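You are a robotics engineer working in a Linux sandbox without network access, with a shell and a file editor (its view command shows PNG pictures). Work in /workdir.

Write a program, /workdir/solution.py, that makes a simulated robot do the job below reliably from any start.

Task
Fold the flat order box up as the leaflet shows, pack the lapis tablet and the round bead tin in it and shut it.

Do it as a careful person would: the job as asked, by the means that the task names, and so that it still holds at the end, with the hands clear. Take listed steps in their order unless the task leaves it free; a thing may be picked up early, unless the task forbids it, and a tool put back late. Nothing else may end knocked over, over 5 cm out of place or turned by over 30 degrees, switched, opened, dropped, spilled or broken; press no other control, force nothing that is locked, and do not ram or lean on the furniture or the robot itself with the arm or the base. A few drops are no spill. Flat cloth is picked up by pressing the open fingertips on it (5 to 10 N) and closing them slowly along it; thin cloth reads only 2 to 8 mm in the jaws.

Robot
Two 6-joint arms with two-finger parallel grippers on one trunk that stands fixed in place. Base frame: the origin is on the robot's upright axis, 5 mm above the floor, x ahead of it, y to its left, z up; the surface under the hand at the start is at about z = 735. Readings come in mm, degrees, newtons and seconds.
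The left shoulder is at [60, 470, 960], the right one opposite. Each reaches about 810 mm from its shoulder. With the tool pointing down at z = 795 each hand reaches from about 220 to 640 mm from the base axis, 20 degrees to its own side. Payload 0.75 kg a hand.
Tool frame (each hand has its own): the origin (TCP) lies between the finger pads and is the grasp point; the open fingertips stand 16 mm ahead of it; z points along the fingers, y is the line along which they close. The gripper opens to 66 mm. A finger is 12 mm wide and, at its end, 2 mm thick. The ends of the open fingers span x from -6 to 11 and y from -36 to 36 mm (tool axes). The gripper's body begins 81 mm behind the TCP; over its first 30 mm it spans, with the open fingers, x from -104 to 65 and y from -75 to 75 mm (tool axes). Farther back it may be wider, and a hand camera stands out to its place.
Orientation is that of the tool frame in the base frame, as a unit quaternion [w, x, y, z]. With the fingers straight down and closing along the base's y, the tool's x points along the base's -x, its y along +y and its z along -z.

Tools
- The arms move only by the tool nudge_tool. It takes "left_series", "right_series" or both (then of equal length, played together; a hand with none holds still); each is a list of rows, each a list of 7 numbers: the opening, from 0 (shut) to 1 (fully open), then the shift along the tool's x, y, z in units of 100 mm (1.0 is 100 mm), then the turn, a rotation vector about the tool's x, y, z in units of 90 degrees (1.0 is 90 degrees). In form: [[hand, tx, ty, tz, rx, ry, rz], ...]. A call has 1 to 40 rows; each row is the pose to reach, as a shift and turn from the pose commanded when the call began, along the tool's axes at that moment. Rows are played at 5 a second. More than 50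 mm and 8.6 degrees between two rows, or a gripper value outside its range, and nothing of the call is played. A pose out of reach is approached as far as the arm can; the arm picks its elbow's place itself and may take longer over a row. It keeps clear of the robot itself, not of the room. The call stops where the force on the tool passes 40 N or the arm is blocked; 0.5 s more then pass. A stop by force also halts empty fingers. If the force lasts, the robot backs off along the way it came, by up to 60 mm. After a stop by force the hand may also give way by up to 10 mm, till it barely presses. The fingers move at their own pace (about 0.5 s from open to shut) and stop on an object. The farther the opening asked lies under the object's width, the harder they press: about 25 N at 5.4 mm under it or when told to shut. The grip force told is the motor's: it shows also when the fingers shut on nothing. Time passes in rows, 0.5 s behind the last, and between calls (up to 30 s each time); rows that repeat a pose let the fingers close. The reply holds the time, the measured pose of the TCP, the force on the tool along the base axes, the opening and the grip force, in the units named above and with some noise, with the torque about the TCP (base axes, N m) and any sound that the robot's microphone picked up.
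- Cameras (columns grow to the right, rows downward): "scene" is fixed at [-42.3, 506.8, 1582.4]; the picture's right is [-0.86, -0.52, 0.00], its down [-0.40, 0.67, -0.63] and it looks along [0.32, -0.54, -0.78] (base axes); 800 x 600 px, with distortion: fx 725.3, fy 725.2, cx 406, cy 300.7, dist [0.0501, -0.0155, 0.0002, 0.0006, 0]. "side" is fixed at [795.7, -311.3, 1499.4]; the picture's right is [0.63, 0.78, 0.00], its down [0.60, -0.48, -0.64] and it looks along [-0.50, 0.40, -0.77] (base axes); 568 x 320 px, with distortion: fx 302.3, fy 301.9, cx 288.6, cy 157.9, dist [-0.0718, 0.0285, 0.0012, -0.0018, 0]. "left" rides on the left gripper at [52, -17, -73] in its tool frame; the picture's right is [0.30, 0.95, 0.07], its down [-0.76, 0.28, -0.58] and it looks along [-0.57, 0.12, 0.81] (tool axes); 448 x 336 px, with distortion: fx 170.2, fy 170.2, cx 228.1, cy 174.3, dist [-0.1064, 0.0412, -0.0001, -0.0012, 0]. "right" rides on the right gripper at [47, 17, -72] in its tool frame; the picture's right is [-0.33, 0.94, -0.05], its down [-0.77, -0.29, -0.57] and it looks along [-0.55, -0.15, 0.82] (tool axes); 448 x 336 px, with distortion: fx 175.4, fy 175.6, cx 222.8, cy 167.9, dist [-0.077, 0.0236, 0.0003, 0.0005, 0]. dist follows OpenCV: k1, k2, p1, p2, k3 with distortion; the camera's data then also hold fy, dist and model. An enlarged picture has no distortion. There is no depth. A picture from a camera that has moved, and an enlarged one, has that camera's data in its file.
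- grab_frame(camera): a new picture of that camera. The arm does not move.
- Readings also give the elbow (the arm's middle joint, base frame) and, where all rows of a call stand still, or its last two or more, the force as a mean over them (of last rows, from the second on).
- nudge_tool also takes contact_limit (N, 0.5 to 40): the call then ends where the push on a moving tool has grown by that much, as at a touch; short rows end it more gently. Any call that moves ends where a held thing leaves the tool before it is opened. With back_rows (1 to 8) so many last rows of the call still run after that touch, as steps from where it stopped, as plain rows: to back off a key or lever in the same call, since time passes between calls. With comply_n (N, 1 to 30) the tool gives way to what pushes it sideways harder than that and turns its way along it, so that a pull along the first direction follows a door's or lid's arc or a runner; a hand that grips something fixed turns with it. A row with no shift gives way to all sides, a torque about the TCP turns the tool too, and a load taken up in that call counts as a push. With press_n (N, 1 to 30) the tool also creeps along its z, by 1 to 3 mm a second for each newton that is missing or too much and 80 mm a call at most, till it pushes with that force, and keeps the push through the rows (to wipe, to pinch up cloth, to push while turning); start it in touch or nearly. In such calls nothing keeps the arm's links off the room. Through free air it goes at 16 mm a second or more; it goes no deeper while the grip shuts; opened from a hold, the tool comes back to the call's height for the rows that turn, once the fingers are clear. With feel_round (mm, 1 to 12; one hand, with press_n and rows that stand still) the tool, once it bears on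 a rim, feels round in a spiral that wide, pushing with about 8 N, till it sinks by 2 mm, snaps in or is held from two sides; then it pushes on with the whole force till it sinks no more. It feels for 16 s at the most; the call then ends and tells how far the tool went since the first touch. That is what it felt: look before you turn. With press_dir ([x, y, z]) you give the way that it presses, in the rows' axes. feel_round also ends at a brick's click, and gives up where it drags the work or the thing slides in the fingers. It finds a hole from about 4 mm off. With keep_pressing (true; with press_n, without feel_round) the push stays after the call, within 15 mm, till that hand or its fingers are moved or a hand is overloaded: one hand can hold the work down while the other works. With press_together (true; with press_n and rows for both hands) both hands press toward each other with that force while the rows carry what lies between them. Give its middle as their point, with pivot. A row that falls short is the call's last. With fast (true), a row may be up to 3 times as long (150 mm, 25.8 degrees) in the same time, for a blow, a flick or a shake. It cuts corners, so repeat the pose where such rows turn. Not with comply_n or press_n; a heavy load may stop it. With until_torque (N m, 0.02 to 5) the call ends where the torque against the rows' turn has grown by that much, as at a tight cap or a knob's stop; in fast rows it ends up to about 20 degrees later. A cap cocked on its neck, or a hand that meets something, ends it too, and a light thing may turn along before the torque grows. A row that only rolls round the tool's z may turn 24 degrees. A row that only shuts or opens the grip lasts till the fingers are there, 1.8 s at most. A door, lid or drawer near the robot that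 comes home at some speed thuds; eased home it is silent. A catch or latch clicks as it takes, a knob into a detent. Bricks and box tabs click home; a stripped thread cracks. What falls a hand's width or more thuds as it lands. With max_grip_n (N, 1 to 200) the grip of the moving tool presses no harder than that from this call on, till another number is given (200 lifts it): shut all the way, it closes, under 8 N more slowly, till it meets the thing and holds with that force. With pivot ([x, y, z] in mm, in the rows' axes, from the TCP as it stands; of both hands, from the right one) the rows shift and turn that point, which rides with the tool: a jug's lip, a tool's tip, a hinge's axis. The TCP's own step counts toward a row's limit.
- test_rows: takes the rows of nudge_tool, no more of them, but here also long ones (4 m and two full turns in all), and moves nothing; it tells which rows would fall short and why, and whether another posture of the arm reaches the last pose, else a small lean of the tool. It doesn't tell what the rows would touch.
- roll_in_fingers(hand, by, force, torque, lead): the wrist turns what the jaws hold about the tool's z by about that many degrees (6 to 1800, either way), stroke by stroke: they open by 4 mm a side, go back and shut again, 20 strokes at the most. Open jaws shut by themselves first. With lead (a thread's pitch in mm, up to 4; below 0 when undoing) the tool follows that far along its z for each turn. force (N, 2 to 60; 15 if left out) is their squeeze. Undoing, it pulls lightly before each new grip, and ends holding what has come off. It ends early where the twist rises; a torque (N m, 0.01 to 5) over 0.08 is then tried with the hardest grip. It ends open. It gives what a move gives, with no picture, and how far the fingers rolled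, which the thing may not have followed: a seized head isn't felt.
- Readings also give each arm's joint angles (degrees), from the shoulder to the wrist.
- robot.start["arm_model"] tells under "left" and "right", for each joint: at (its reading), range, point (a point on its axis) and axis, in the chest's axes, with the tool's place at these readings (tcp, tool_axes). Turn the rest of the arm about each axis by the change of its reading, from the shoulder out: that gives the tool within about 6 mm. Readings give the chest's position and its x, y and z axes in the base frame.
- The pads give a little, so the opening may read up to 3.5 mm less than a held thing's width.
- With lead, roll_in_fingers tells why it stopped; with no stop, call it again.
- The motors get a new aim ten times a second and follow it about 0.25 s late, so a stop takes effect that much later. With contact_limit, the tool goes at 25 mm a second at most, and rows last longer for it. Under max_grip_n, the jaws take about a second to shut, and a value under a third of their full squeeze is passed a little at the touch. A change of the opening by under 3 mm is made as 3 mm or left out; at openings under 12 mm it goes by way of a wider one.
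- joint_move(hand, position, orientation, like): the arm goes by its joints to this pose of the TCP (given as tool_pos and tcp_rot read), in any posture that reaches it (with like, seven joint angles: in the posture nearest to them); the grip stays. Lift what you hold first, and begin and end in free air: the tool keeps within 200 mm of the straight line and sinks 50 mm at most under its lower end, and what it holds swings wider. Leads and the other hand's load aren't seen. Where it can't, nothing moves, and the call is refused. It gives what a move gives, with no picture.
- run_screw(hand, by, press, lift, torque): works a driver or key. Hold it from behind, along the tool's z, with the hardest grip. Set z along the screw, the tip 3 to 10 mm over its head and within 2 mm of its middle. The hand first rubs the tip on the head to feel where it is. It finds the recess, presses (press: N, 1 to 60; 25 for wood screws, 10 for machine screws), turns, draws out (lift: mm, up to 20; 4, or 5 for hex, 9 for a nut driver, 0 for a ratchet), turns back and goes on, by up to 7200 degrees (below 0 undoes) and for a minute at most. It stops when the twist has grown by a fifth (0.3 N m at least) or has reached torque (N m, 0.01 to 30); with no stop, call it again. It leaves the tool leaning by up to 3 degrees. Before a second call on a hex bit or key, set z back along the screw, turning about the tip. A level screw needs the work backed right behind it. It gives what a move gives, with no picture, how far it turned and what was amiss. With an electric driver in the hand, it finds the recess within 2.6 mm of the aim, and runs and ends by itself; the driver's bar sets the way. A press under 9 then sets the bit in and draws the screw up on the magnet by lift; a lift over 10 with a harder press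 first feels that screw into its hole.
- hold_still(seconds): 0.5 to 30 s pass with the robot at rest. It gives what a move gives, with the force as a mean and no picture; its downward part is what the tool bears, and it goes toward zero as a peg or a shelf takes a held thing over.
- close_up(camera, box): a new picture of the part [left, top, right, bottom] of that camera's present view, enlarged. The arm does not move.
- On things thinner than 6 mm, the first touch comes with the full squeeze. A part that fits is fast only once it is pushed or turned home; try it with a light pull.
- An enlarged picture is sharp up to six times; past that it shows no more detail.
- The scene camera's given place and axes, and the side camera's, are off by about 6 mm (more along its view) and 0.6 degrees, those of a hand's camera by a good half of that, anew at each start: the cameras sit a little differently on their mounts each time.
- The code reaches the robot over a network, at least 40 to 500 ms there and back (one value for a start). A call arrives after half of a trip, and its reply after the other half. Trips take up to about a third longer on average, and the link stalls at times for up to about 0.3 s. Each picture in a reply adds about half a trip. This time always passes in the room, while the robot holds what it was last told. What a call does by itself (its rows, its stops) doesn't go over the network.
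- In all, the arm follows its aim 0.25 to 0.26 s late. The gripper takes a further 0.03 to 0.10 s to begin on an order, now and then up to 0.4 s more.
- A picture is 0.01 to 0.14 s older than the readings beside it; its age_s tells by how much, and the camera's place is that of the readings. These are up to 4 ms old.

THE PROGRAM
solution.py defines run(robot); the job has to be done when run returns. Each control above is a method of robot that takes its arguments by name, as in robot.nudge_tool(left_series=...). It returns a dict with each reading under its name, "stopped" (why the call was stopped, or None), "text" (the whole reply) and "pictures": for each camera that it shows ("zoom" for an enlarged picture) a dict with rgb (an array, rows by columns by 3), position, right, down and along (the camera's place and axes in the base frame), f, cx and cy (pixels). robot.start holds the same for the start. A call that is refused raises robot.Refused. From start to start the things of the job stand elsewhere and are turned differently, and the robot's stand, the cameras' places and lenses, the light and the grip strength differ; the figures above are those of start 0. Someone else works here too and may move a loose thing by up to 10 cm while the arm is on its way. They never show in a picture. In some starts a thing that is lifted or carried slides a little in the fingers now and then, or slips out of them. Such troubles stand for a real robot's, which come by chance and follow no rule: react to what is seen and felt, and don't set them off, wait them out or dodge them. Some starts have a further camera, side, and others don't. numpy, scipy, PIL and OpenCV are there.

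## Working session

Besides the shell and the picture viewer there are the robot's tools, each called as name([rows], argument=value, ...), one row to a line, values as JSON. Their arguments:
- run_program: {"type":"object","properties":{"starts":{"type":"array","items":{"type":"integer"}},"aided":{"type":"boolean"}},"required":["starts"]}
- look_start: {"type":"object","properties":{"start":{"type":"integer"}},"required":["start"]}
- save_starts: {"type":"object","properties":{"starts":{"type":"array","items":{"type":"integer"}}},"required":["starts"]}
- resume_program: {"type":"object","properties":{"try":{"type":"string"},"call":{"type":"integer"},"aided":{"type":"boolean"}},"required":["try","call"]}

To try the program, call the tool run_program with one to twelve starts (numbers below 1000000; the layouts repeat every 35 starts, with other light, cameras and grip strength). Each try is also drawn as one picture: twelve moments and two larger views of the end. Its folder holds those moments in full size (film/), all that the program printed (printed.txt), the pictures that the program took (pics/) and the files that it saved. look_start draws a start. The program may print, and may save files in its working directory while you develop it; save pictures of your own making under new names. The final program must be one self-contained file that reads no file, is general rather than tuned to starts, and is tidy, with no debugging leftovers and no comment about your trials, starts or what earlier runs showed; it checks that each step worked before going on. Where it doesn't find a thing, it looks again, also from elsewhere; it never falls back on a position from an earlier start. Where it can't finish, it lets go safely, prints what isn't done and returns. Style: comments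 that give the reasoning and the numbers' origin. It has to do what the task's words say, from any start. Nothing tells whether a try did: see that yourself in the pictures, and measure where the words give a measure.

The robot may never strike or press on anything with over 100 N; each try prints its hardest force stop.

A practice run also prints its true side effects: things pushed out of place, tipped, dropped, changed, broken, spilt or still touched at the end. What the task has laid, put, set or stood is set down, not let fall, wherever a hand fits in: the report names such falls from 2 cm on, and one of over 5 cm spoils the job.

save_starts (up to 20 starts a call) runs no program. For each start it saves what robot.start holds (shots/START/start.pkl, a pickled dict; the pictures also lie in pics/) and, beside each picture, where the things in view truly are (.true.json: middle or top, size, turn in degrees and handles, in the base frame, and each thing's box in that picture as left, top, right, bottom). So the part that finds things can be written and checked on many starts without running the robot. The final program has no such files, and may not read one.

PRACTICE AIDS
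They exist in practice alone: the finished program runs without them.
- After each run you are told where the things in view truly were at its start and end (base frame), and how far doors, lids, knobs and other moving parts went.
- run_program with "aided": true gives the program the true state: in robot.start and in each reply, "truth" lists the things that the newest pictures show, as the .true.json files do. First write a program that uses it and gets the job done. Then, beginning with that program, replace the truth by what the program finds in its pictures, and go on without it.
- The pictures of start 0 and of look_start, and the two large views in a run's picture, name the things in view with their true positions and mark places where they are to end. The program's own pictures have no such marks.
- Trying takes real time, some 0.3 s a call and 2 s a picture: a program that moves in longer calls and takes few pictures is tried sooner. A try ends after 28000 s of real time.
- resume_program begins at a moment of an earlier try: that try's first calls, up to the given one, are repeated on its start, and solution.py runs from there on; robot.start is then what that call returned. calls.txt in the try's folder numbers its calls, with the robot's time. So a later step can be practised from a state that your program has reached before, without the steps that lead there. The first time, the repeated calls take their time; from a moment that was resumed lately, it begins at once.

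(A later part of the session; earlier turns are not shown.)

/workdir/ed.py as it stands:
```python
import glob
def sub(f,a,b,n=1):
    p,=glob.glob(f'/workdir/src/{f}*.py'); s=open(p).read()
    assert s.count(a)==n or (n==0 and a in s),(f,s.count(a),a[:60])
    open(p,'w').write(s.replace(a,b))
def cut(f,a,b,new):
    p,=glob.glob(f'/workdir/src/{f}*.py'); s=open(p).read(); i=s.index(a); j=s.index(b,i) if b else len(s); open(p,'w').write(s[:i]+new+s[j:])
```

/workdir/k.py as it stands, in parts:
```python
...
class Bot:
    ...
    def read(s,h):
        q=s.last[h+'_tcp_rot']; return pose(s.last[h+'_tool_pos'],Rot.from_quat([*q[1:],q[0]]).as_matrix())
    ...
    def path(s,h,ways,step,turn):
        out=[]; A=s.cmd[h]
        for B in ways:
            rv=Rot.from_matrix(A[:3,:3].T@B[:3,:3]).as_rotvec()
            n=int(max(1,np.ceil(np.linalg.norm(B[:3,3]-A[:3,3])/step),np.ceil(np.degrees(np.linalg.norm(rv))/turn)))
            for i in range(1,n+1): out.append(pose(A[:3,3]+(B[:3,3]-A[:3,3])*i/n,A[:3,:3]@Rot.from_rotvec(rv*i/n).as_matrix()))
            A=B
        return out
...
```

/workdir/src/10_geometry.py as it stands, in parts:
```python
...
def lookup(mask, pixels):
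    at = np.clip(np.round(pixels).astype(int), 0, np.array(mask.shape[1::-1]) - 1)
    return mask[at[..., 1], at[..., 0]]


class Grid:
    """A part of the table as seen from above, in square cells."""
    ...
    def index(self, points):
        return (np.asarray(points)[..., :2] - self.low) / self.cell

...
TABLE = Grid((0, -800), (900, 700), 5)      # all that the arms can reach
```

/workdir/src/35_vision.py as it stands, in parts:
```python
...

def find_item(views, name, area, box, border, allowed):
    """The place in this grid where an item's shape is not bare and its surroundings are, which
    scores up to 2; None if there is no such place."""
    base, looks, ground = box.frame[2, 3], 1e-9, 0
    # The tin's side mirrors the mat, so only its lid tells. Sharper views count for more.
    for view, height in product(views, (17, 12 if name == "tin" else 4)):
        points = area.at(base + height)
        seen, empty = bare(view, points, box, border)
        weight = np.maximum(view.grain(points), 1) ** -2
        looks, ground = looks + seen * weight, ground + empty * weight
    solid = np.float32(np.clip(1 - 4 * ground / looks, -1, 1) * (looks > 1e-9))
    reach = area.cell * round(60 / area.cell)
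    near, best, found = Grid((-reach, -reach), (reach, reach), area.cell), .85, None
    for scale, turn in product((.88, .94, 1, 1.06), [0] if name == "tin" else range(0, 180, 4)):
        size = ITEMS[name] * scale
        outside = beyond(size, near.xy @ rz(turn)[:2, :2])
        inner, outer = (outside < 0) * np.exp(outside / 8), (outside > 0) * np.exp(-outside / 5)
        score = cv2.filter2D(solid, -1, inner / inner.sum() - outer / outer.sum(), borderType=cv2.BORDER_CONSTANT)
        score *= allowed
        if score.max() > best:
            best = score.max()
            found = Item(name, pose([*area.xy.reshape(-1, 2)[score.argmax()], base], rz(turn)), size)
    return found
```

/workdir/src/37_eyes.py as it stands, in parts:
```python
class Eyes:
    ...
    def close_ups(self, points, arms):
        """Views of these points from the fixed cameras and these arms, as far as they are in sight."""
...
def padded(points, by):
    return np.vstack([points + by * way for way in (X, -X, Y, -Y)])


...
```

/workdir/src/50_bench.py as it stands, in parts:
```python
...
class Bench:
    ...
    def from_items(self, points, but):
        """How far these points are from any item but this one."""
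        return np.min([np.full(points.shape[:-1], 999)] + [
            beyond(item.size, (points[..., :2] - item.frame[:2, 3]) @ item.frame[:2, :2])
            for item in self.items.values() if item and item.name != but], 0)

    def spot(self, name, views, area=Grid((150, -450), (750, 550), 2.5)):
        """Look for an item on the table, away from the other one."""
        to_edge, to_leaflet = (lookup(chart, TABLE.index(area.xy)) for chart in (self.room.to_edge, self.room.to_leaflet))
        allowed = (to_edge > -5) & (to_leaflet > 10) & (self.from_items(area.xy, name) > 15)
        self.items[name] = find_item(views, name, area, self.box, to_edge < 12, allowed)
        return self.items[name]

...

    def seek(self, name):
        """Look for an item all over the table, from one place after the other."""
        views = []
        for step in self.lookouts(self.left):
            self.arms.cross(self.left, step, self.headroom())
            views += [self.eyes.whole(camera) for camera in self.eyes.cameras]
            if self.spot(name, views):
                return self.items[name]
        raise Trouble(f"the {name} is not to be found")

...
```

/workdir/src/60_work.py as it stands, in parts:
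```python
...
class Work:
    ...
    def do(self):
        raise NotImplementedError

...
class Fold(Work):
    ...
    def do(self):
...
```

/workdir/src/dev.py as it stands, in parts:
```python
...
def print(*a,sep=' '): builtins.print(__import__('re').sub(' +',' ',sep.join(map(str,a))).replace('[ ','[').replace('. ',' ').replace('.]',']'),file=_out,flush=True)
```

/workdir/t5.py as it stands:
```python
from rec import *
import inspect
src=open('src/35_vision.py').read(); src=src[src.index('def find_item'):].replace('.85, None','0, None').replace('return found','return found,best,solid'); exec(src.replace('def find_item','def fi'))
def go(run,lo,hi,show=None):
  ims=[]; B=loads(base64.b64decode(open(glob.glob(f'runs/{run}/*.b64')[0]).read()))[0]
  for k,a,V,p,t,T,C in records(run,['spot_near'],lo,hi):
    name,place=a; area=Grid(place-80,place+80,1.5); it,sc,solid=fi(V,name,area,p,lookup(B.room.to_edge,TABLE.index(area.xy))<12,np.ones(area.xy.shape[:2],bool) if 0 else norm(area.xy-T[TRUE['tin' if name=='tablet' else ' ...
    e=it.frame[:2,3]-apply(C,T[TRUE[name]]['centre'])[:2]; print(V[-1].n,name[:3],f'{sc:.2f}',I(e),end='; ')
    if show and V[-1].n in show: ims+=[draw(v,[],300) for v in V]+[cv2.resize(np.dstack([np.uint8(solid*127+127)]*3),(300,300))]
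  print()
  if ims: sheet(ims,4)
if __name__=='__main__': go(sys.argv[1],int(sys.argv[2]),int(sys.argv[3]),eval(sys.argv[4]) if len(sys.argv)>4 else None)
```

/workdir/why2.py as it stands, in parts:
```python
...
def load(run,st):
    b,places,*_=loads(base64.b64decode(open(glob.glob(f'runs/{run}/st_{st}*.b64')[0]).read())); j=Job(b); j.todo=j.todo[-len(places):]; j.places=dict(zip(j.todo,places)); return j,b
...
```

```bash
cd /workdir && export OMP_NUM_THREADS=1 OPENBLAS_NUM_THREADS=1 && python3 - <<'E'
from ed import *
sub('35','''def find_item(views, name, area, box, border, allowed):
    """The place in this grid where an item's shape is not bare and its surroundings are, which
    scores up to 2; None if there is no such place."""''','''def find_item(views, name, area, box, border, needed):
    """The place in this grid where an item's shape is not bare and its surroundings are, which
    scores up to 2; None if no cell has the score that is `needed` there."""''')
sub('35',"area.cell), .85, None","area.cell), 0, None")
sub('35',"score *= allowed","score *= score > needed")
cut('50','    def spot(self','    def seek','''    def spot(self, name, views, area=Grid((150, -450), (750, 550), 2.5), needed=.85):
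        """Look for an item on the table, away from the other one."""
        to_edge, to_leaflet = (lookup(chart, TABLE.index(area.xy)) for chart in (self.room.to_edge, self.room.to_leaflet))
        allowed = (to_edge > -5) & (to_leaflet > 10) & (self.from_items(area.xy, name) > 15)
        self.items[name] = find_item(views, name, area, self.box, to_edge < 12, np.where(allowed, needed, 2))
        return self.items[name]

    def spot_near(self, name, place, arm=None):
        """Look closely. Just where the item is expected, half the evidence will do."""
        area = Grid(place - 80, place + 80, 1.5)
        return self.spot(name, self.eyes.close_ups(padded(place, 90), [arm or self.left]), area,
                         np.where(norm(area.xy - place[:2], axis=-1) < 12, .45, .9))

''')
E
python3 - <<'E'
import re
s=open('/workdir/t5.py').read().replace(".replace('.85, None','0, None')",".replace('score *= score > needed','score *= needed')"); open('/workdir/t5.py','w').write(s)
E
grep -n -B3 -A28 '^[0-9]* Lf' runs/065_start14/out.txt | cut -c1-170 | head -70
```

```text
6-265 Rb: Rb88 m90/88 
7-311 Lb: Lb86 to[412 12]0 m87/86 
8-344 Rf: Rf85 m82/85 
9:379 Lf: Lf86 m87/86 
10- 398 Ls84 [1 0 0] |r[81 -25 44] e[0 -1 -1] w2 F[0 0 -5]
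11- 401 [1 -2 0] |l[46 145 23] e[2 2 0] w60 F[-5 3 2]
12- 404 Ls90 F5 T3 [0 -3 0] |r[81 -25 24] e[0 -4 -2] w2 F[1 0 15]
13- 407 Rf88 Lf89 F84 [0 -3 0] |l[49 61 61] e[5 3 0] w60 F[-5 7 4]
14- 410 Rf85 Lf86 F40 [0 -3 0] |l[45 172 43] e[-1 1 -2] w0 F[1 -1 2]
15- 413 Rf89 Lf89 F87 I3 [0 -4 0] |l[46 81 88] e[1 -1 0] w2 F[-6 6 2]
16- 416 Rs86 Rf96 T75 I14 [0 -4 0] |l[47 59 44] e[2 -1 1] w49 F[-6 4 4]
17- 419 Rs90 Rf92 F90 T97 I50 [0 -3 0] |l[42 63 3] e[-3 3 -4] w44 F[-2 2 6]
18- 422 T87 I76 [-1 -3 0] |l[41 66 4] e[-5 -4 -2] w23 F[11 -15 -2]
19- 425 Rs82 Rf85 F59 T52 I37 [-1 -2 0] |l[47 66 10] e[1 1 1] w66 F[-8 10 1]
20- 428 [-1 -2 0] |l[46 75 55] e[0 3 0] w66 F[8 -5 -3]
21- 431 Rf88 F83 [-1 -3 0] |l[49 63 54] e[3 2 2] w47 F[-2 3 -2]
22- 434 Rs89 F88 T86 I58 [-1 -3 0] |l[48 66 26] e[2 -2 5] w28 F[-3 2 3]
23- 437 I77 [-1 -3 0] |l[48 70 26] e[2 -6 8] w16 F[13 -13 -2]
24- 451 Lb83 T83 I82 [1 -1 0] |r[-63 69 51] e[0 -3 -1] w0 F[-3 -6 6]
25- 454 [1 -1 0] |r[-64 68 51] e[0 -3 -1] w0 F[4 6 13]
26- 457 [1 0 0] |r[-63 69 51] e[0 -3 -1] w0 F[5 10 28]
27- 460 [1 0 0] |r[-63 68 51] e[0 -3 -1] w0 F[2 3 34]
28- 463 [1 0 0] |r[-63 68 51] e[0 -3 -1] w0 F[0 -3 31]
29- 466 [1 0 0] |r[-63 68 51] e[0 -3 -1] w0 F[3 6 33]
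30- 469 I85 [2 0 0] |r[-90 40 74] e[1 -1 -1] w0 F[5 10 -2]
31- 474 Rs82 Ls80 Rf85 Lf86 F55 T52 I50 [1 -5 0] |l[44 70 19] e[0 2 1] w66 F[-10 10 0]
32-479 look err [-3.1 4.1 1.2]
33-479 F FAILED: F51 !T80/51,I0/50 e5
34-485 F FAILED: !T80/51,I0/50 e4
35- 494 Ls90 [2 -3 0] |r[81 -22 25] e[0 1 0] w2 F[-2 0 14]
36-498 look err [-3.4 4.8 1 ]
37- 502 F79 T48 [3 -5 -1] |l[42 66 53] e[2 2 1] w47 F[-2 3 -2]
```

```bash
cd /workdir && for s in 0 2 17 8; do echo == $s; grep -A22 '^[0-9]* Lf' runs/065_start$s/out.txt | cut -c1-130 | sed -n '5,19p'; done
```

```text
== 0
 298 Lf89 F87 [-3 -2 0] |l[50 60 60] e[2 3 -1] w60 F[-5 7 3]
 301 Lf86 F41 [-3 -2 0] |l[46 171 42] e[-2 2 -2] w0 F[1 -1 2]
 304 Lf90 F88 I3 [-3 -2 0] |l[47 80 87] e[-1 -1 -1] w2 F[-6 5 1]
 307 Rs86 Rf98 T74 I13 [-3 -2 0] |l[48 58 45] e[0 -1 2] w49 F[-4 4 5]
 310 Rs90 Rf92 T97 I44 [-3 -2 0] |l[46 60 4] e[-2 1 -3] w44 F[2 -4 4]
 # 311 stopped in row 5 (left hand): the held thing left the tool; the commanded pose is now the measured one
 314 T80 I84 [-3 -2 0] |l[47 69 10] e[-2 0 4] w23 F[-2 0 -2]
 317 Rs83 Rf87 F60 T52 I45 [-3 -2 0] |l[49 66 5] e[0 2 -4] w66 F[-7 9 2]
 320 Lf87 F56 [-3 -2 0] |l[46 74 52] e[-2 2 -3] w66 F[5 -4 -4]
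 323 F85 [-3 -2 0] |l[49 62 50] e[1 1 -2] w48 F[-2 3 -3]
 326 Rs88 Rf89 Lf90 F88 T79 I74 [-3 -2 0] |l[48 66 18] e[0 -1 -3] w27 F[-5 5 4]
 329 T74 I107 [-4 -2 0] |l[49 74 19] e[0 0 1] w9 F[5 -6 -1]
 343 Lb86 [0 0 0] |r[-64 68 52] e[-1 -1 0] w0 F[-4 -8 10]
 346 [0 1 0] |r[-63 68 52] e[-1 -1 0] w0 F[-2 -6 13]
 349 T80 I101 [0 1 0] |r[-63 68 51] e[-1 -1 -1] w0 F[1 0 21]
== 2
 428 Ls90 F6 T3 [-2 -2 0] |r[83 -24 25] e[0 -1 0] w2 F[-4 -3 17]
 431 Rf88 F85 [-2 -2 0] |l[51 62 61] e[4 5 0] w60 F[-4 7 3]
 434 Rf83 F40 [-2 -2 0] |l[47 169 44] e[-1 0 0] w0 F[2 -1 2]
 437 Rf89 F89 I3 [-2 -2 0] |l[46 79 88] e[-1 -2 1] w2 F[-6 4 2]
 440 Rs86 Rf98 Lf92 T71 I18 [-2 -2 0] |l[48 57 43] e[1 -2 1] w49 F[-7 5 4]
 443 Rs90 Rf91 T98 I39 [-2 -2 0] |l[44 59 4] e[-3 -1 -3] w43 F[-2 1 2]
 446 Lf90 T35 I119 [-2 -2 0] |l[44 66 2] e[-4 -3 -3] w27 F[7 -10 -3]
 449 Rs83 Rf84 F62 T43 I61 [-2 -2 0] |l[49 65 9] e[2 1 0] w66 F[-7 10 1]
 452 [-2 -2 0] |l[48 72 55] e[1 1 0] w66 F[7 -3 -3]
 455 Rf92 F88 I57 [-2 -2 0] |l[50 60 57] e[2 0 5] w47 F[-3 3 -2]
 458 Rs87 T67 I82 [-2 -2 0] |l[51 67 24] e[4 0 4] w26 F[-7 9 4]
 461 I110 [-2 -3 0] |l[52 75 23] e[5 -1 6] w9 F[12 -10 -1]
 473 T71 [-2 -1 0] |r[-60 69 54] e[0 -2 3] w0 F[-6 -10 6]
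 476 I107 [-2 -1 0] |r[-60 70 54] e[0 -1 2] w0 F[-2 -5 14]
 # 477 heard: click, click
== 17
 388 Rf89 Lf89 F86 [0 -1 0] |l[48 61 60] e[3 4 -1] w60 F[-6 8 3]
 391 Rf85 Lf86 F41 [0 -1 0] |l[42 169 43] e[-2 1 -1] w0 F[2 0 1]
 394 Rf89 Lf90 F89 I3 [0 -1 0] |l[44 78 88] e[-1 -1 1] w2 F[-5 5 1]
 397 Rs85 Rf98 Lf92 T64 I23 [0 -1 0] |l[46 57 47] e[1 -1 4] w48 F[-8 6 7]
 400 Rs90 Rf90 Lf90 T96 I39 [0 -1 0] |l[40 60 2] e[-5 2 -4] w44 F[-6 4 5]
 403 T45 I107 [0 0 -1] |l[40 65 3] e[-4 -3 -3] w30 F[9 -13 -5]
 406 Rs80 Rf85 F64 T48 I53 [0 0 -1] |l[45 65 10] e[1 1 1] w66 F[-8 10 1]
 409 F59 [0 0 -1] |l[45 72 54] e[0 2 -1] w66 F[7 -4 -3]
 412 Rf92 F88 T44 I49 [0 0 -1] |l[45 60 55] e[1 1 3] w47 F[-4 4 -2]
 415 Rs87 T68 I80 [0 0 -1] |l[47 67 25] e[3 0 5] w26 F[-8 10 4]
 418 T72 I108 [0 -1 -1] |l[48 75 23] e[3 1 6] w9 F[9 -9 0]
 429 Lb84 [0 -1 0] |r[-62 70 54] e[0 -1 3] w0 F[-3 -3 7]
 432 [0 0 0] |r[-61 70 54] e[0 -1 2] w0 F[-1 -3 14]
 # 433 heard: click, click
 435 T80 I100 [0 0 0] |r[-61 70 53] e[0 -1 1] w0 F[0 -2 22]
== 8
 416 Ls90 F6 T3 [-3 -3 0] |r[83 -26 26] e[-3 0 0] w2 F[-1 0 16]
 419 Lf89 F83 [-3 -3 0] |l[53 62 62] e[5 4 1] w60 F[-5 8 3]
 422 Lf87 F39 [-3 -3 0] |l[49 171 45] e[1 1 0] w0 F[-7 1 2]
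 425 Lf90 F89 I3 [-3 -3 0] |l[50 80 87] e[2 -2 -1] w2 F[-6 5 2]
 428 Rf97 T75 I13 [-3 -3 0] |l[50 59 44] e[2 -1 1] w49 F[-6 4 4]
 431 Rs90 Rf92 T97 I43 [-3 -3 0] |l[45 60 3] e[-3 0 -4] w44 F[-4 2 3]
 434 T90 I72 [-2 -3 -1] |l[45 67 3] e[-1 -4 -3] w24 F[5 -7 0]
 437 Rs85 Rf88 F59 T53 I36 [-2 -3 -1] |l[46 67 6] e[0 1 -3] w66 F[-5 6 1]
 440 [-2 -3 -1] |l[49 73 55] e[3 0 0] w66 F[7 -4 -5]
 443 F85 [-2 -3 -1] |l[51 62 56] e[4 1 4] w47 F[-1 3 -2]
 446 Rs89 F88 T88 I62 [-2 -3 -1] |l[48 68 25] e[2 -1 4] w24 F[-1 1 4]
 449 I74 [-2 -3 0] |l[49 71 25] e[2 -6 7] w16 F[7 -9 -1]
 463 Lb83 T85 I79 [1 0 0] |r[-63 67 51] e[0 -3 -1] w0 F[-3 -8 5]
 466 [1 0 0] |r[-63 67 51] e[0 -3 -1] w0 F[-1 -3 13]
 469 [1 0 0] |r[-63 67 51] e[0 -3 -1] w0 F[2 3 23]
```

```bash
cd /workdir; sed -n '37,52p' runs/065_start14/out.txt | cut -c1-120; grep -A75 '^[0-9]* F FAILED' runs/065_start8/out.txt | grep -v 'r\[-6' | cut -c1-120 | head -48
```

```text
 502 F79 T48 [3 -5 -1] |l[42 66 53] e[2 2 1] w47 F[-2 3 -2]
 505 Rs89 Rf89 Lf90 F88 T77 I76 [3 -5 -1] |l[42 68 25] e[1 -3 4] w27 F[-8 7 2]
 508 T71 I103 [3 -5 -1] |l[41 72 23] e[0 -7 5] w12 F[10 -14 -1]
 518 I107 [3 1 0] |r[-65 70 52] e[0 0 0] w0 F[-2 -1 6]
 521 [3 1 0] |r[-65 69 52] e[-1 0 0] w0 F[2 4 13]
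 524 T74 [3 1 0] |r[-65 69 52] e[0 0 0] w0 F[-1 -3 21]
 # 525 heard: click, click
 527 F90 T80 I100 [3 1 1] |r[-65 68 51] e[-1 -1 -1] w0 F[-2 -8 26]
 530 [3 1 1] |r[-94 41 73] e[-1 1 -2] w0 F[5 10 -2]
 535 [3 1 1] |l[43 62 19] e[0 0 1] w66 F[-9 8 2]
540 F: !T80/51,I0/50 !T80/51,I0/50 !T55/81 e6
572 Bk: Lb86 Bk9 Lid-3 !T55/81 !T55/81 !T55/81 m9/9 
616 Lw: Lid0 Lw51 !T55/81 !T55/81 to[405 115]-0 !T54/81 !T54/81 !T54/81 m52/51 
667 Rw: Bk12 Rw46 !T54/81 !T54/81 to[404 109]10 !T54/81 !T54/81 !T54/81 m45/46 e3
701 Fl: Fl87 !T54/81 !T54/81 !T54/81 m90/87 e5
packing: the tin is not to be found
491 F FAILED: F51 to[353 49]-10 !I100/77 !T80/53,I0/48 
497 F FAILED: !T80/53,I0/48 
 508 Ls89 [-1 0 0] |r[83 -25 26] e[-1 -1 1] w2 F[-1 -1 18]
 517 Rf94 Lf90 F90 [0 0 0] |l[48 58 57] e[4 0 5] w47 F[-1 2 -3]
 520 Rs88 T80 I69 [0 0 0] |l[48 66 24] e[3 1 3] w26 F[-6 8 4]
 523 Rf90 I87 [0 0 0] |l[48 72 23] e[3 -1 5] w15 F[4 -4 -1]
 551 T73 I107 [0 -1 0] |r[-91 40 72] e[-1 0 -3] w0 F[4 10 -2]
 556 T70 [-1 -1 0] |l[47 64 18] e[1 0 0] w66 F[-7 7 2]
561 F FAILED: !T81/53,I1/48 !T81/53,I1/48 !I0/108 
567 F FAILED: !I0/108 
 580 [0 0 0] |r[82 -25 24] e[0 1 -1] w2 F[6 7 13]
 589 Rs85 Lf87 F52 T51 I63 [0 0 0] |l[45 77 88] e[0 -1 1] w2 F[-6 5 2]
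 592 Rs90 Rf95 Lf91 T57 [0 0 0] |l[46 54 59] e[1 -2 16] w48 F[-16 15 24]
 # 593 stopped in row 10 (left hand): the force on the tool passed its limit at 46 N (the readings are from after the st
front wall: a hand was stopped
 # 596 stopped in row 3 (left hand): the arm was blocked; the commanded pose is now the measured one
front wall: the left hand met something on its way
606 F FAILED: Rs84 Ls85 Rf87 Lf83 F41 T53 !I0/108 !I0/107 !I35/63 
 619 Ls90 Lf86 [2 1 0] |r[82 -24 30] e[2 2 4] w2 F[5 6 17]
 631 Rf91 Lf90 F88 T49 I60 [0 1 0] |l[46 59 54] e[1 2 2] w48 F[-1 3 -4]
 634 Rs88 T68 I83 [0 1 0] |l[46 66 22] e[2 2 1] w26 F[-7 8 5]
 637 I110 [0 1 0] |l[47 74 22] e[2 2 4] w8 F[5 -6 -4]
 # 652 heard: click, click
 657 [1 1 0] |r[-91 39 76] e[0 0 1] w0 F[3 11 -2]
 662 [1 1 0] |l[43 62 17] e[-1 -1 -1] w66 F[-7 7 1]
667 F: !I35/63 !I35/63 !T30/80,I35/99 
696 Bk: Bk3 Lid10 !T30/80,I35/99 !T30/80,I35/99 !T30/80,I35/99 m9/3 
755 Lw: Lid4 Lw56 !T30/80,I35/99 !T30/80,I35/99 to[374 109]-20 !T30/80,I35/99 !T30/80,I35/99 !T31/80,I35/99 m57/56 
812 Rw: Rw48 !T31/80,I35/99 !T31/80,I35/99 to[375 150]-1 !T31/80,I35/99 !T31/80,I36/99 !T31/80,I36/99 m50/48 
848 Fl: Lid2 Fl85 !T31/80,I36/99 !T31/80,I36/99 !T31/80,I36/99 m87/85 
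914 packing: Lid9 !T31/80,I36/99 !T32/80,I36/99 to[353 134]5 !T32/80,I37/99 tab[1 2]0 tab[-1 1]1 !T32/80,I37/99 tin[0 0]
 927 [0 -1 0] |l[0 73 53] e[0 0 -1] w0 F[2 -1 7]
 935 [-1 -1 0] |r[-55 -231 31] e[-1 -1 -1] w66 F[-3 -4 3]
 938 Bk22 Lid86 [-1 -1 0] |r[-54 -58 181] e[0 -3 -3] w66 F[-3 -7 0]
 941 Bk6 Lid42 [-1 -1 0] |r[-70 -10 119] e[2 -1 -1] w66 F[-4 -11 -1]
 944 [-1 -1 0] |l[120 12 103] e[-1 0 2] w0 F[-10 4 1]
 947 [-1 -1 0] |l[121 -2 123] e[1 0 3] w0 F[-1 0 -4] |r[-71 -28 134] e[1 0 1] w66 F[4 11 -1]
 950 [-1 -1 0] |l[66 -7 119] e[-11 -6 0] w0 F[9 -3 -3] |r[-25 -27 129] e[20 -9 1] w66 F[-4 -11 0]
 953 [-1 -1 0] |l[66 16 81] e[-11 -4 -2] w0 F[2 -1 2] |r[-22 1 99] e[23 -8 2] w66 F[0 -1 2]
 956 [-1 -1 0] |l[125 20 85] e[-1 0 2] w0 F[-10 2 2] |r[-72 2 106] e[1 0 -1] w66 F[-5 -11 0]
LOOK FAILED
 971 [-1 -1 0] |l[23 100 71] e[2 0 1] w0 F[5 -2 -4]
 977 [-1 -1 0] |l[22 65 56] e[2 0 -1] w0 F[-4 2 3]
 983 [-1 -1 0] |l[21 100 72] e[0 -1 2] w0 F[5 -3 -4]
997 Lid FAILED: !T33/80,I37/99 !T32/80,I37/99 !T32/80,I37/99,Bk87/6,Rw88/48,Lw88/56 m88/48,88/56 !T33/80,I38/99,Rw88/48 
1003 Lid FAILED: !T34/80,I38/99,Rw88/48 
 1015 [-1 -1 0] |l[-1 74 52] e[-1 0 -2] w0 F[0 1 12]
 1026 [-1 -1 0] |r[-54 -229 31] e[0 1 0] w66 F[-4 -3 2]
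```

```bash
cd /workdir && cat lg.py; python3 - <<'E'
import pickle,glob,re,os
for d in sorted(glob.glob('runs/0[56]*')):
    f=glob.glob(d+'/st_far_wing_*.b64'); g=glob.glob(d+'/st_back_wall_*.b64')
    if not f or not g or not os.path.exists(d+'/log.pkl'): continue
    n=int(re.findall(r'_(\d+)\.b64',f[0])[0]); L=pickle.load(open(d+'/log.pkl','rb')); T={}
    for e in L:
        if e['n']>n: break
        for t in e.get('truth') or []: T[t['name'].replace('flat order box ','')]=t
    print(d,[(k,{a:b for a,b in T[k].items() if a in('now','farthest','max','range_reached','went')}) for k in('back wall','lid')])
print(T['lid'])
E
ls runs/065_start8
```

```text
import pickle,sys,glob,numpy as np
d=sorted(glob.glob('runs/'+sys.argv[1]+'*'))[-1]
for e in pickle.load(open(d+'/log.pkl','rb')):
    if int(sys.argv[2])<=e['n']<=int(sys.argv[3]) and 'left_tool_pos' in e: print(e['n'],round(e['time_s']),*[f"{h[0]}{np.round(e[h+'_tool_pos']).astype(int).tolist()}F{np.round(e[h+'_wrist_force']).astype(int).tolist()}w{e[h+'_grip_width']:.0f}".replace(' ','') for h in('left','right') if len(sys.argv)<5 or h[0] in sys.argv[4]])
runs/058_start7 [('back wall', {'now': 9.2}), ('lid', {'now': -2.9})]
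runs/062_start13 [('back wall', {'now': 9.2}), ('lid', {'now': -2.9})]
runs/062_start17 [('back wall', {'now': 8.8}), ('lid', {'now': -2.9})]
runs/065_start0 [('back wall', {'now': 9.0}), ('lid', {'now': -2.9})]
runs/065_start14 [('back wall', {'now': 9.3}), ('lid', {'now': -2.9})]
runs/065_start17 [('back wall', {'now': 8.9}), ('lid', {'now': -2.9})]
runs/065_start2 [('back wall', {'now': 9.1}), ('lid', {'now': -2.9})]
runs/065_start8 [('back wall', {'now': 3.3}), ('lid', {'now': 10.1})]
{'name': 'flat order box lid', 'centre': [316.0, -137.0, 760.0], 'moves': 'turns', 'axis': [-0.97, 0.23, 0.0], 'pivot': [331.0, -69.0, 743.0], 'now': 10.1, 'shut_open': [90.0, 0.0]}
calls.txt
film
film.png
log.pkl
out.txt
pics
printed.txt
rec.pkl
solution.py
st_back_wall_670.b64
st_far_back_ear_264.b64
st_far_front_ear_341.b64
st_far_side_90.b64
st_far_wing_701.b64
st_flap_818.b64
st_front_wall_370.b64
st_lid_918.b64
st_near_back_ear_230.b64
st_near_front_ear_309.b64
st_near_side_183.b64
st_near_wing_760.b64
st_packing_853.b64
```

```bash
cd /workdir && python3 lg.py 065_start8 676 692; echo; ls runs/065_start14/st_back*; python3 lg.py 065_start14 550 568; grep -n -i -E "back wall|box lid" runs/065_start8/printed.txt runs/065_start14/printed.txt | cut -c1-300 | head; python3 rec.py 065_start8 678 694 4 380
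```

```text
676 850 l[280,60,778]F[3,-3,2]w2 r[317,-343,914]F[6,1,0]w66
677 854 l[280,60,778]F[3,-2,2]w2 r[293,-251,878]F[0,-1,2]w66
681 856 l[280,60,778]F[2,-2,3]w2 r[295,-252,779]F[-3,0,4]w66
682 857 l[280,60,778]F[2,-3,3]w2 r[296,-251,778]F[-3,-2,2]w66
683 859 l[279,59,817]F[-1,1,-4]w2 r[296,-251,778]F[-3,-2,3]w66
684 860 l[279,59,817]F[-1,1,-6]w2 r[301,-228,776]F[-3,-5,6]w66
685 862 l[279,63,778]F[0,3,16]w2 r[301,-228,776]F[-3,-2,5]w66
686 866 l[279,63,778]F[-3,2,15]w2 r[350,-18,972]F[-4,-5,1]w66
687 871 l[279,63,778]F[-2,1,15]w2 r[333,-97,945]F[-4,-5,-2]w0
688 875 l[279,63,778]F[-1,2,15]w2 r[306,-198,758]F[-2,-1,2]w0
689 877 l[279,63,778]F[-2,1,17]w2 r[312,-180,828]F[-1,0,-4]w0
690 878 l[277,66,770]F[-2,1,-3]w30 r[312,-179,829]F[0,0,-5]w0

runs/065_start14/st_back_wall_543.b64
550 644 l[346,-7,790]F[-2,2,1]w30 r[323,-340,925]F[2,1,1]w66
551 646 l[346,-6,789]F[-2,5,2]w2 r[323,-340,925]F[3,1,2]w66
552 650 l[347,-6,789]F[-4,5,3]w2 r[457,-301,855]F[-7,0,2]w66
556 652 l[347,-6,789]F[-4,5,3]w2 r[454,-297,782]F[-5,-1,3]w66
557 652 l[347,-6,789]F[-2,4,4]w2 r[451,-298,781]F[7,0,-3]w66
558 653 l[347,-6,789]F[-3,4,2]w2 r[451,-299,783]F[-2,0,-4]w66
559 655 l[346,-5,828]F[0,0,-4]w2 r[452,-299,783]F[-2,1,-4]w66
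560 656 l[346,-5,828]F[-1,-1,-4]w2 r[449,-274,780]F[-6,-2,4]w66
561 658 l[346,-6,789]F[2,-1,16]w2 r[450,-274,780]F[-5,-2,3]w66
562 662 l[346,-6,789]F[0,-1,16]w2 r[434,-58,979]F[-6,-5,0]w66
563 667 l[346,-6,789]F[1,-1,15]w2 r[442,-136,954]F[-6,-5,-1]w0
564 671 l[346,-6,789]F[1,-2,17]w2 r[450,-240,768]F[1,1,2]w0
565 673 l[346,-6,789]F[1,-3,18]w2 r[450,-223,837]F[-2,-1,-4]w0
566 674 l[344,-2,778]F[1,0,-4]w30 r[450,-223,837]F[-1,-1,-4]w0
```

View /workdir/tmp/m.jpg

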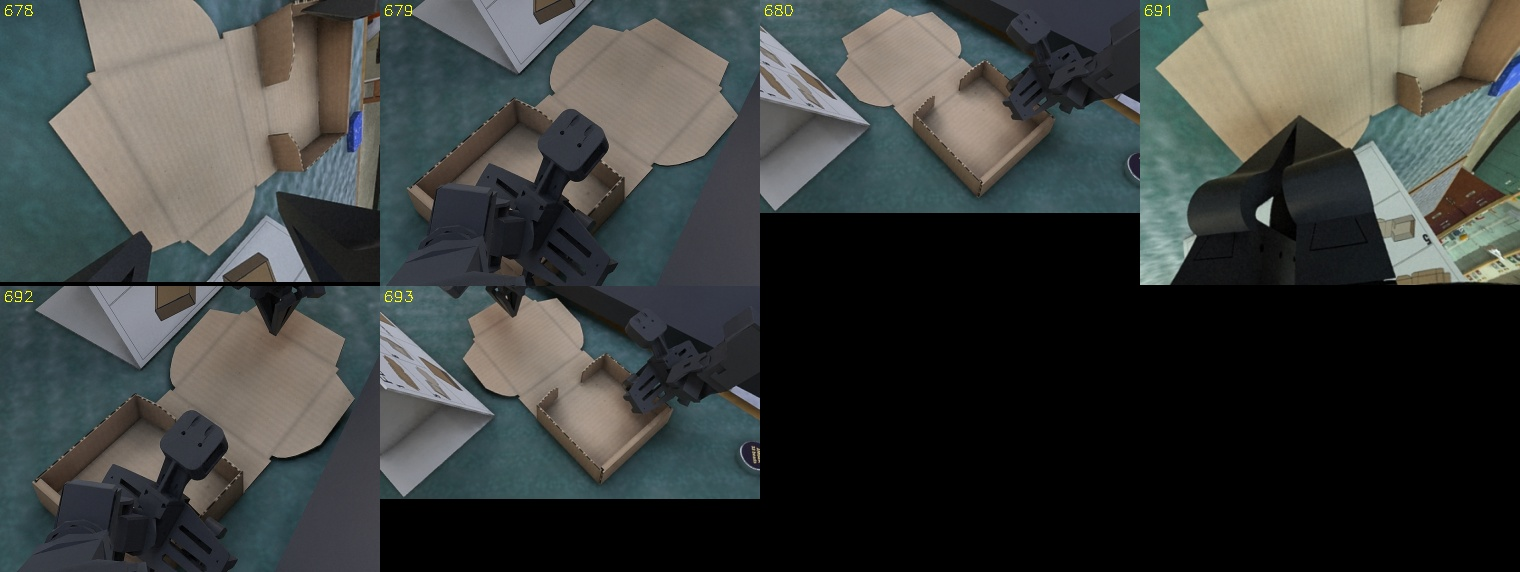

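```bash
cd /workdir && cat > tr.py <<'E'
import pickle,glob,re,os,sys
S={'right side':'Rs','left side':'Ls','right front ear':'Rf','left front ear':'Lf','right back ear':'Rb','left back ear':'Lb','front wall':'F','wall top':'T','inner wall':'I','back wall':'Bk','lid':'Lid','right lid wing':'Rw','left lid wing':'Lw','lid flap':'Fl'}
for d in sorted(glob.glob('runs/'+sys.argv[1]+'*')):
    if not os.path.exists(d+'/log.pkl'): continue
    L=pickle.load(open(d+'/log.pkl','rb')); o=''
    for st in sys.argv[2].split(','):
        f=glob.glob(d+f'/st_{st}_*.b64')
        if not f: continue
        n=int(re.findall(r'_(\d+)\.b64',f[0])[0]); T={}
        for e in L:
            if e['n']>n: break
            for t in e.get('truth') or []: T[S.get(t['name'].replace('flat order box ',''))]=t
        o+=' | '+' '.join(f"{k}{T[k]['now']:.1f}" for k in sys.argv[3].split(',') if k in T)
    if o: print(d[5:],o)
E
python3 tr.py '0[56]' front_wall,back_wall,far_wing Rs,Ls,Rb,Lb | grep '|.*|.*|'
```

```text
058_start7  | Rs76.6 Ls82.3 Rb86.4 Lb87.2 | Rs88.7 Ls91.5 Rb86.2 Lb83.5 | Rs89.3 Ls90.0 Rb86.4 Lb87.2
062_start13  | Rs83.2 Ls85.1 Rb86.2 Lb87.9 | Rs88.8 Ls88.8 Rb86.0 Lb83.3 | Rs89.2 Ls88.8 Rb86.3 Lb88.0
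062_start17  | Rs81.8 Ls79.0 Rb88.3 Lb90.1 | Rs88.8 Ls88.8 Rb88.3 Lb88.0 | Rs90.1 Ls88.8 Rb88.4 Lb88.9
065_start0  | Rs82.7 Ls86.6 Rb91.7 Lb89.4 | Rs88.8 Ls91.5 Rb91.7 Lb85.9 | Rs89.0 Ls91.1 Rb91.7 Lb89.2
065_start14  | Rs82.1 Ls79.6 Rb87.5 Lb85.8 | Rs88.8 Ls89.8 Rb87.3 Lb82.9 | Rs89.6 Ls89.2 Rb87.6 Lb85.9
065_start17  | Rs80.3 Ls80.2 Rb86.8 Lb88.7 | Rs88.8 Ls91.4 Rb86.7 Lb83.9 | Rs89.3 Ls90.1 Rb86.9 Lb88.9
065_start2  | Rs82.7 Ls80.3 Rb86.0 Lb87.6 | Rs88.8 Ls89.7 Rb85.9 Lb87.6 | Rs89.9 Ls89.7 Rb86.1 Lb87.7
065_start8  | Rs84.5 Ls84.7 Rb87.6 Lb85.1 | Rs88.8 Ls90.8 Rb87.3 Lb79.3 | Rs89.5 Ls88.6 Rb87.3 Lb80.9
```

```bash
cd /workdir && for s in 0 2 14 17 8; do sed -n '1,5p' runs/065_start$s/out.txt | cut -c1-330; done; python3 lg.py 065_start2 84 130 | cut -c1-100 | head -24
```

```text
42 survey: cal[1 3 0]z-0 tab[-1 1]0 tin[1 -1] True0f0f1121131112211011 cal[0 4 0]z-0 tab[0 2]4 tin[-1 -2] 
70 Ls: Ls86 Lf-11 Lb-11 m87/86 
120 Rs: Rs82 to[385 34]-0 m82/82 
150 Rb: Rb92 m94/92 
185 Lb: Lb90 m90/90 
40 survey: cal[3 3 0]z-3 tab[0 2]2 tin[-1 2] True0f0f023212312110010 cal[1 0 0]z-1 tab[0 2]2 tin[-1 0] 
77 -: tin[0 1] tin[0 2] tab[1 0]2 tab[0 1]1 
219 look err [7.1 -0.6 -1 ]
222 Ls: Ls80 to[406 -34]3 to[400 -40]3 to[400 -38]3 to[399 -40]3 to[401 -38]3 to[400 -40]4 True0f0f023312313110011101202103 cal[1 -1 0]z-0 m80/80 e7
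255 Rs: Rs82 m82/82 
40 survey: cal[0 -2 0]z3 tab[-1 3]-2 tin[-1 1] True0f0f11110201112 cal[-3 -1 0]z3 tab[0 3]-2 tin[1 1] 
63 -: tab[-2 0]-2 tab[-2 -1]-1 
186 look err [6.3 0.1 -1 ]
189 Ls: Ls79 to[393 -105]22 to[388 -111]22 to[386 -112]22 to[386 -112]22 to[384 -113]22 False0f0f11110201112 m86/79 e6
236 Rs: Rs82 to[431 12]10 m81/82 
40 survey: cal[-8 -3 0]z-2 tab[0 4]-2 tin[1 2] True0f0f1220152412031 cal[-4 -3 0]z1 tab[-1 3]2 tin[0 0] 
94 -: tin[1 4] tin[0 3] tab[1 3]-2 tab[0 -1]-1 rake tab[1 3]-1 tab[0 4]0 
177 Ls: Ls80 to[374 -160]27 to[376 -143]27 True0f0f2221143312032101211015 cal[-3 -3 0]z1 m81/80 e3
213 Rs: Rs80 m80/80 
246 Rb: Rb87 m90/87 
46 survey: cal[-1 -2 0]z-1 tab[-1 1]-1 tin[2 1] True0f0f20101130101 cal[-1 -1 0]z0 tab[-1 2]-1 tin[3 -1] 
89 -: tin[4 5] tin[1 4] tab[3 4]-1 tab[2 6]0 
177 Ls: Ls84 Lf-5 Lb-5 to[297 -155]-5 to[294 -41]-7 True0f0f321102101011145001121 cal[1 1 0]z0 m87/84 e3
225 Rs: Rs84 Rf-5 Rb-5 to[401 10]-30 m84/84 
258 Rb: Rb88 m90/88 
84 117 l[322,342,917]F[5,-1,0]w66 r[455,-40,765]F[7,6,-4]w60
85 118 l[322,342,917]F[5,-1,-1]w66 r[455,-38,768]F[2,1,-4]w60
86 119 l[322,342,917]F[6,-1,0]w66 r[454,-38,766]F[-4,-3,2]w60
87 120 l[322,342,917]F[6,-2,-1]w66 r[454,-40,765]F[7,6,-3]w60
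88 124 l[322,342,917]F[7,-2,0]w66 r[400,-94,764]F[7,7,8]w59
89 125 l[322,342,917]F[6,-1,0]w66 r[388,-104,775]F[4,4,-4]w60
90 128 l[322,342,917]F[6,-2,0]w66 r[319,-339,896]F[5,2,-2]w66
91 129 l[322,342,917]F[6,-1,1]w66 r[320,-342,931]F[1,1,-3]w66
95 133 l[322,342,917]F[5,0,0]w66 r[408,-84,798]F[-5,-5,1]w60
99 134 l[322,342,917]F[5,-1,-1]w66 r[407,-81,766]F[1,1,3]w60
100 135 l[322,342,917]F[5,-2,0]w66 r[408,-84,772]F[4,5,-5]w60
101 136 l[322,342,917]F[6,-1,-1]w66 r[407,-82,770]F[-2,-2,2]w60
102 137 l[322,342,917]F[6,-2,-1]w66 r[407,-83,767]F[-4,-4,2]w60
103 139 l[322,342,917]F[6,-1,-1]w66 r[398,-92,763]F[6,6,0]w60
104 141 l[322,342,917]F[5,-2,-1]w66 r[395,-98,792]F[1,0,-4]w60
105 143 l[322,342,917]F[6,-1,0]w66 r[318,-339,912]F[5,1,-1]w66
106 144 l[322,342,917]F[6,-1,0]w66 r[319,-341,934]F[0,1,-4]w66
110 148 l[322,342,917]F[7,-2,0]w66 r[404,-86,799]F[-1,-3,2]w60
114 149 l[322,342,917]F[5,-1,0]w66 r[404,-88,770]F[1,2,3]w60
115 150 l[322,342,917]F[5,-2,-1]w66 r[403,-89,767]F[2,0,2]w60
116 151 l[322,342,917]F[6,-2,-2]w66 r[399,-91,766]F[-5,-4,2]w60
117 152 l[322,342,917]F[6,-1,-1]w66 r[403,-87,776]F[1,2,-2]w60
118 153 l[322,342,917]F[6,-2,0]w66 r[401,-88,769]F[2,0,1]w60
119 155 l[322,342,917]F[6,-1,0]w66 r[397,-92,762]F[5,6,-2]w60
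```

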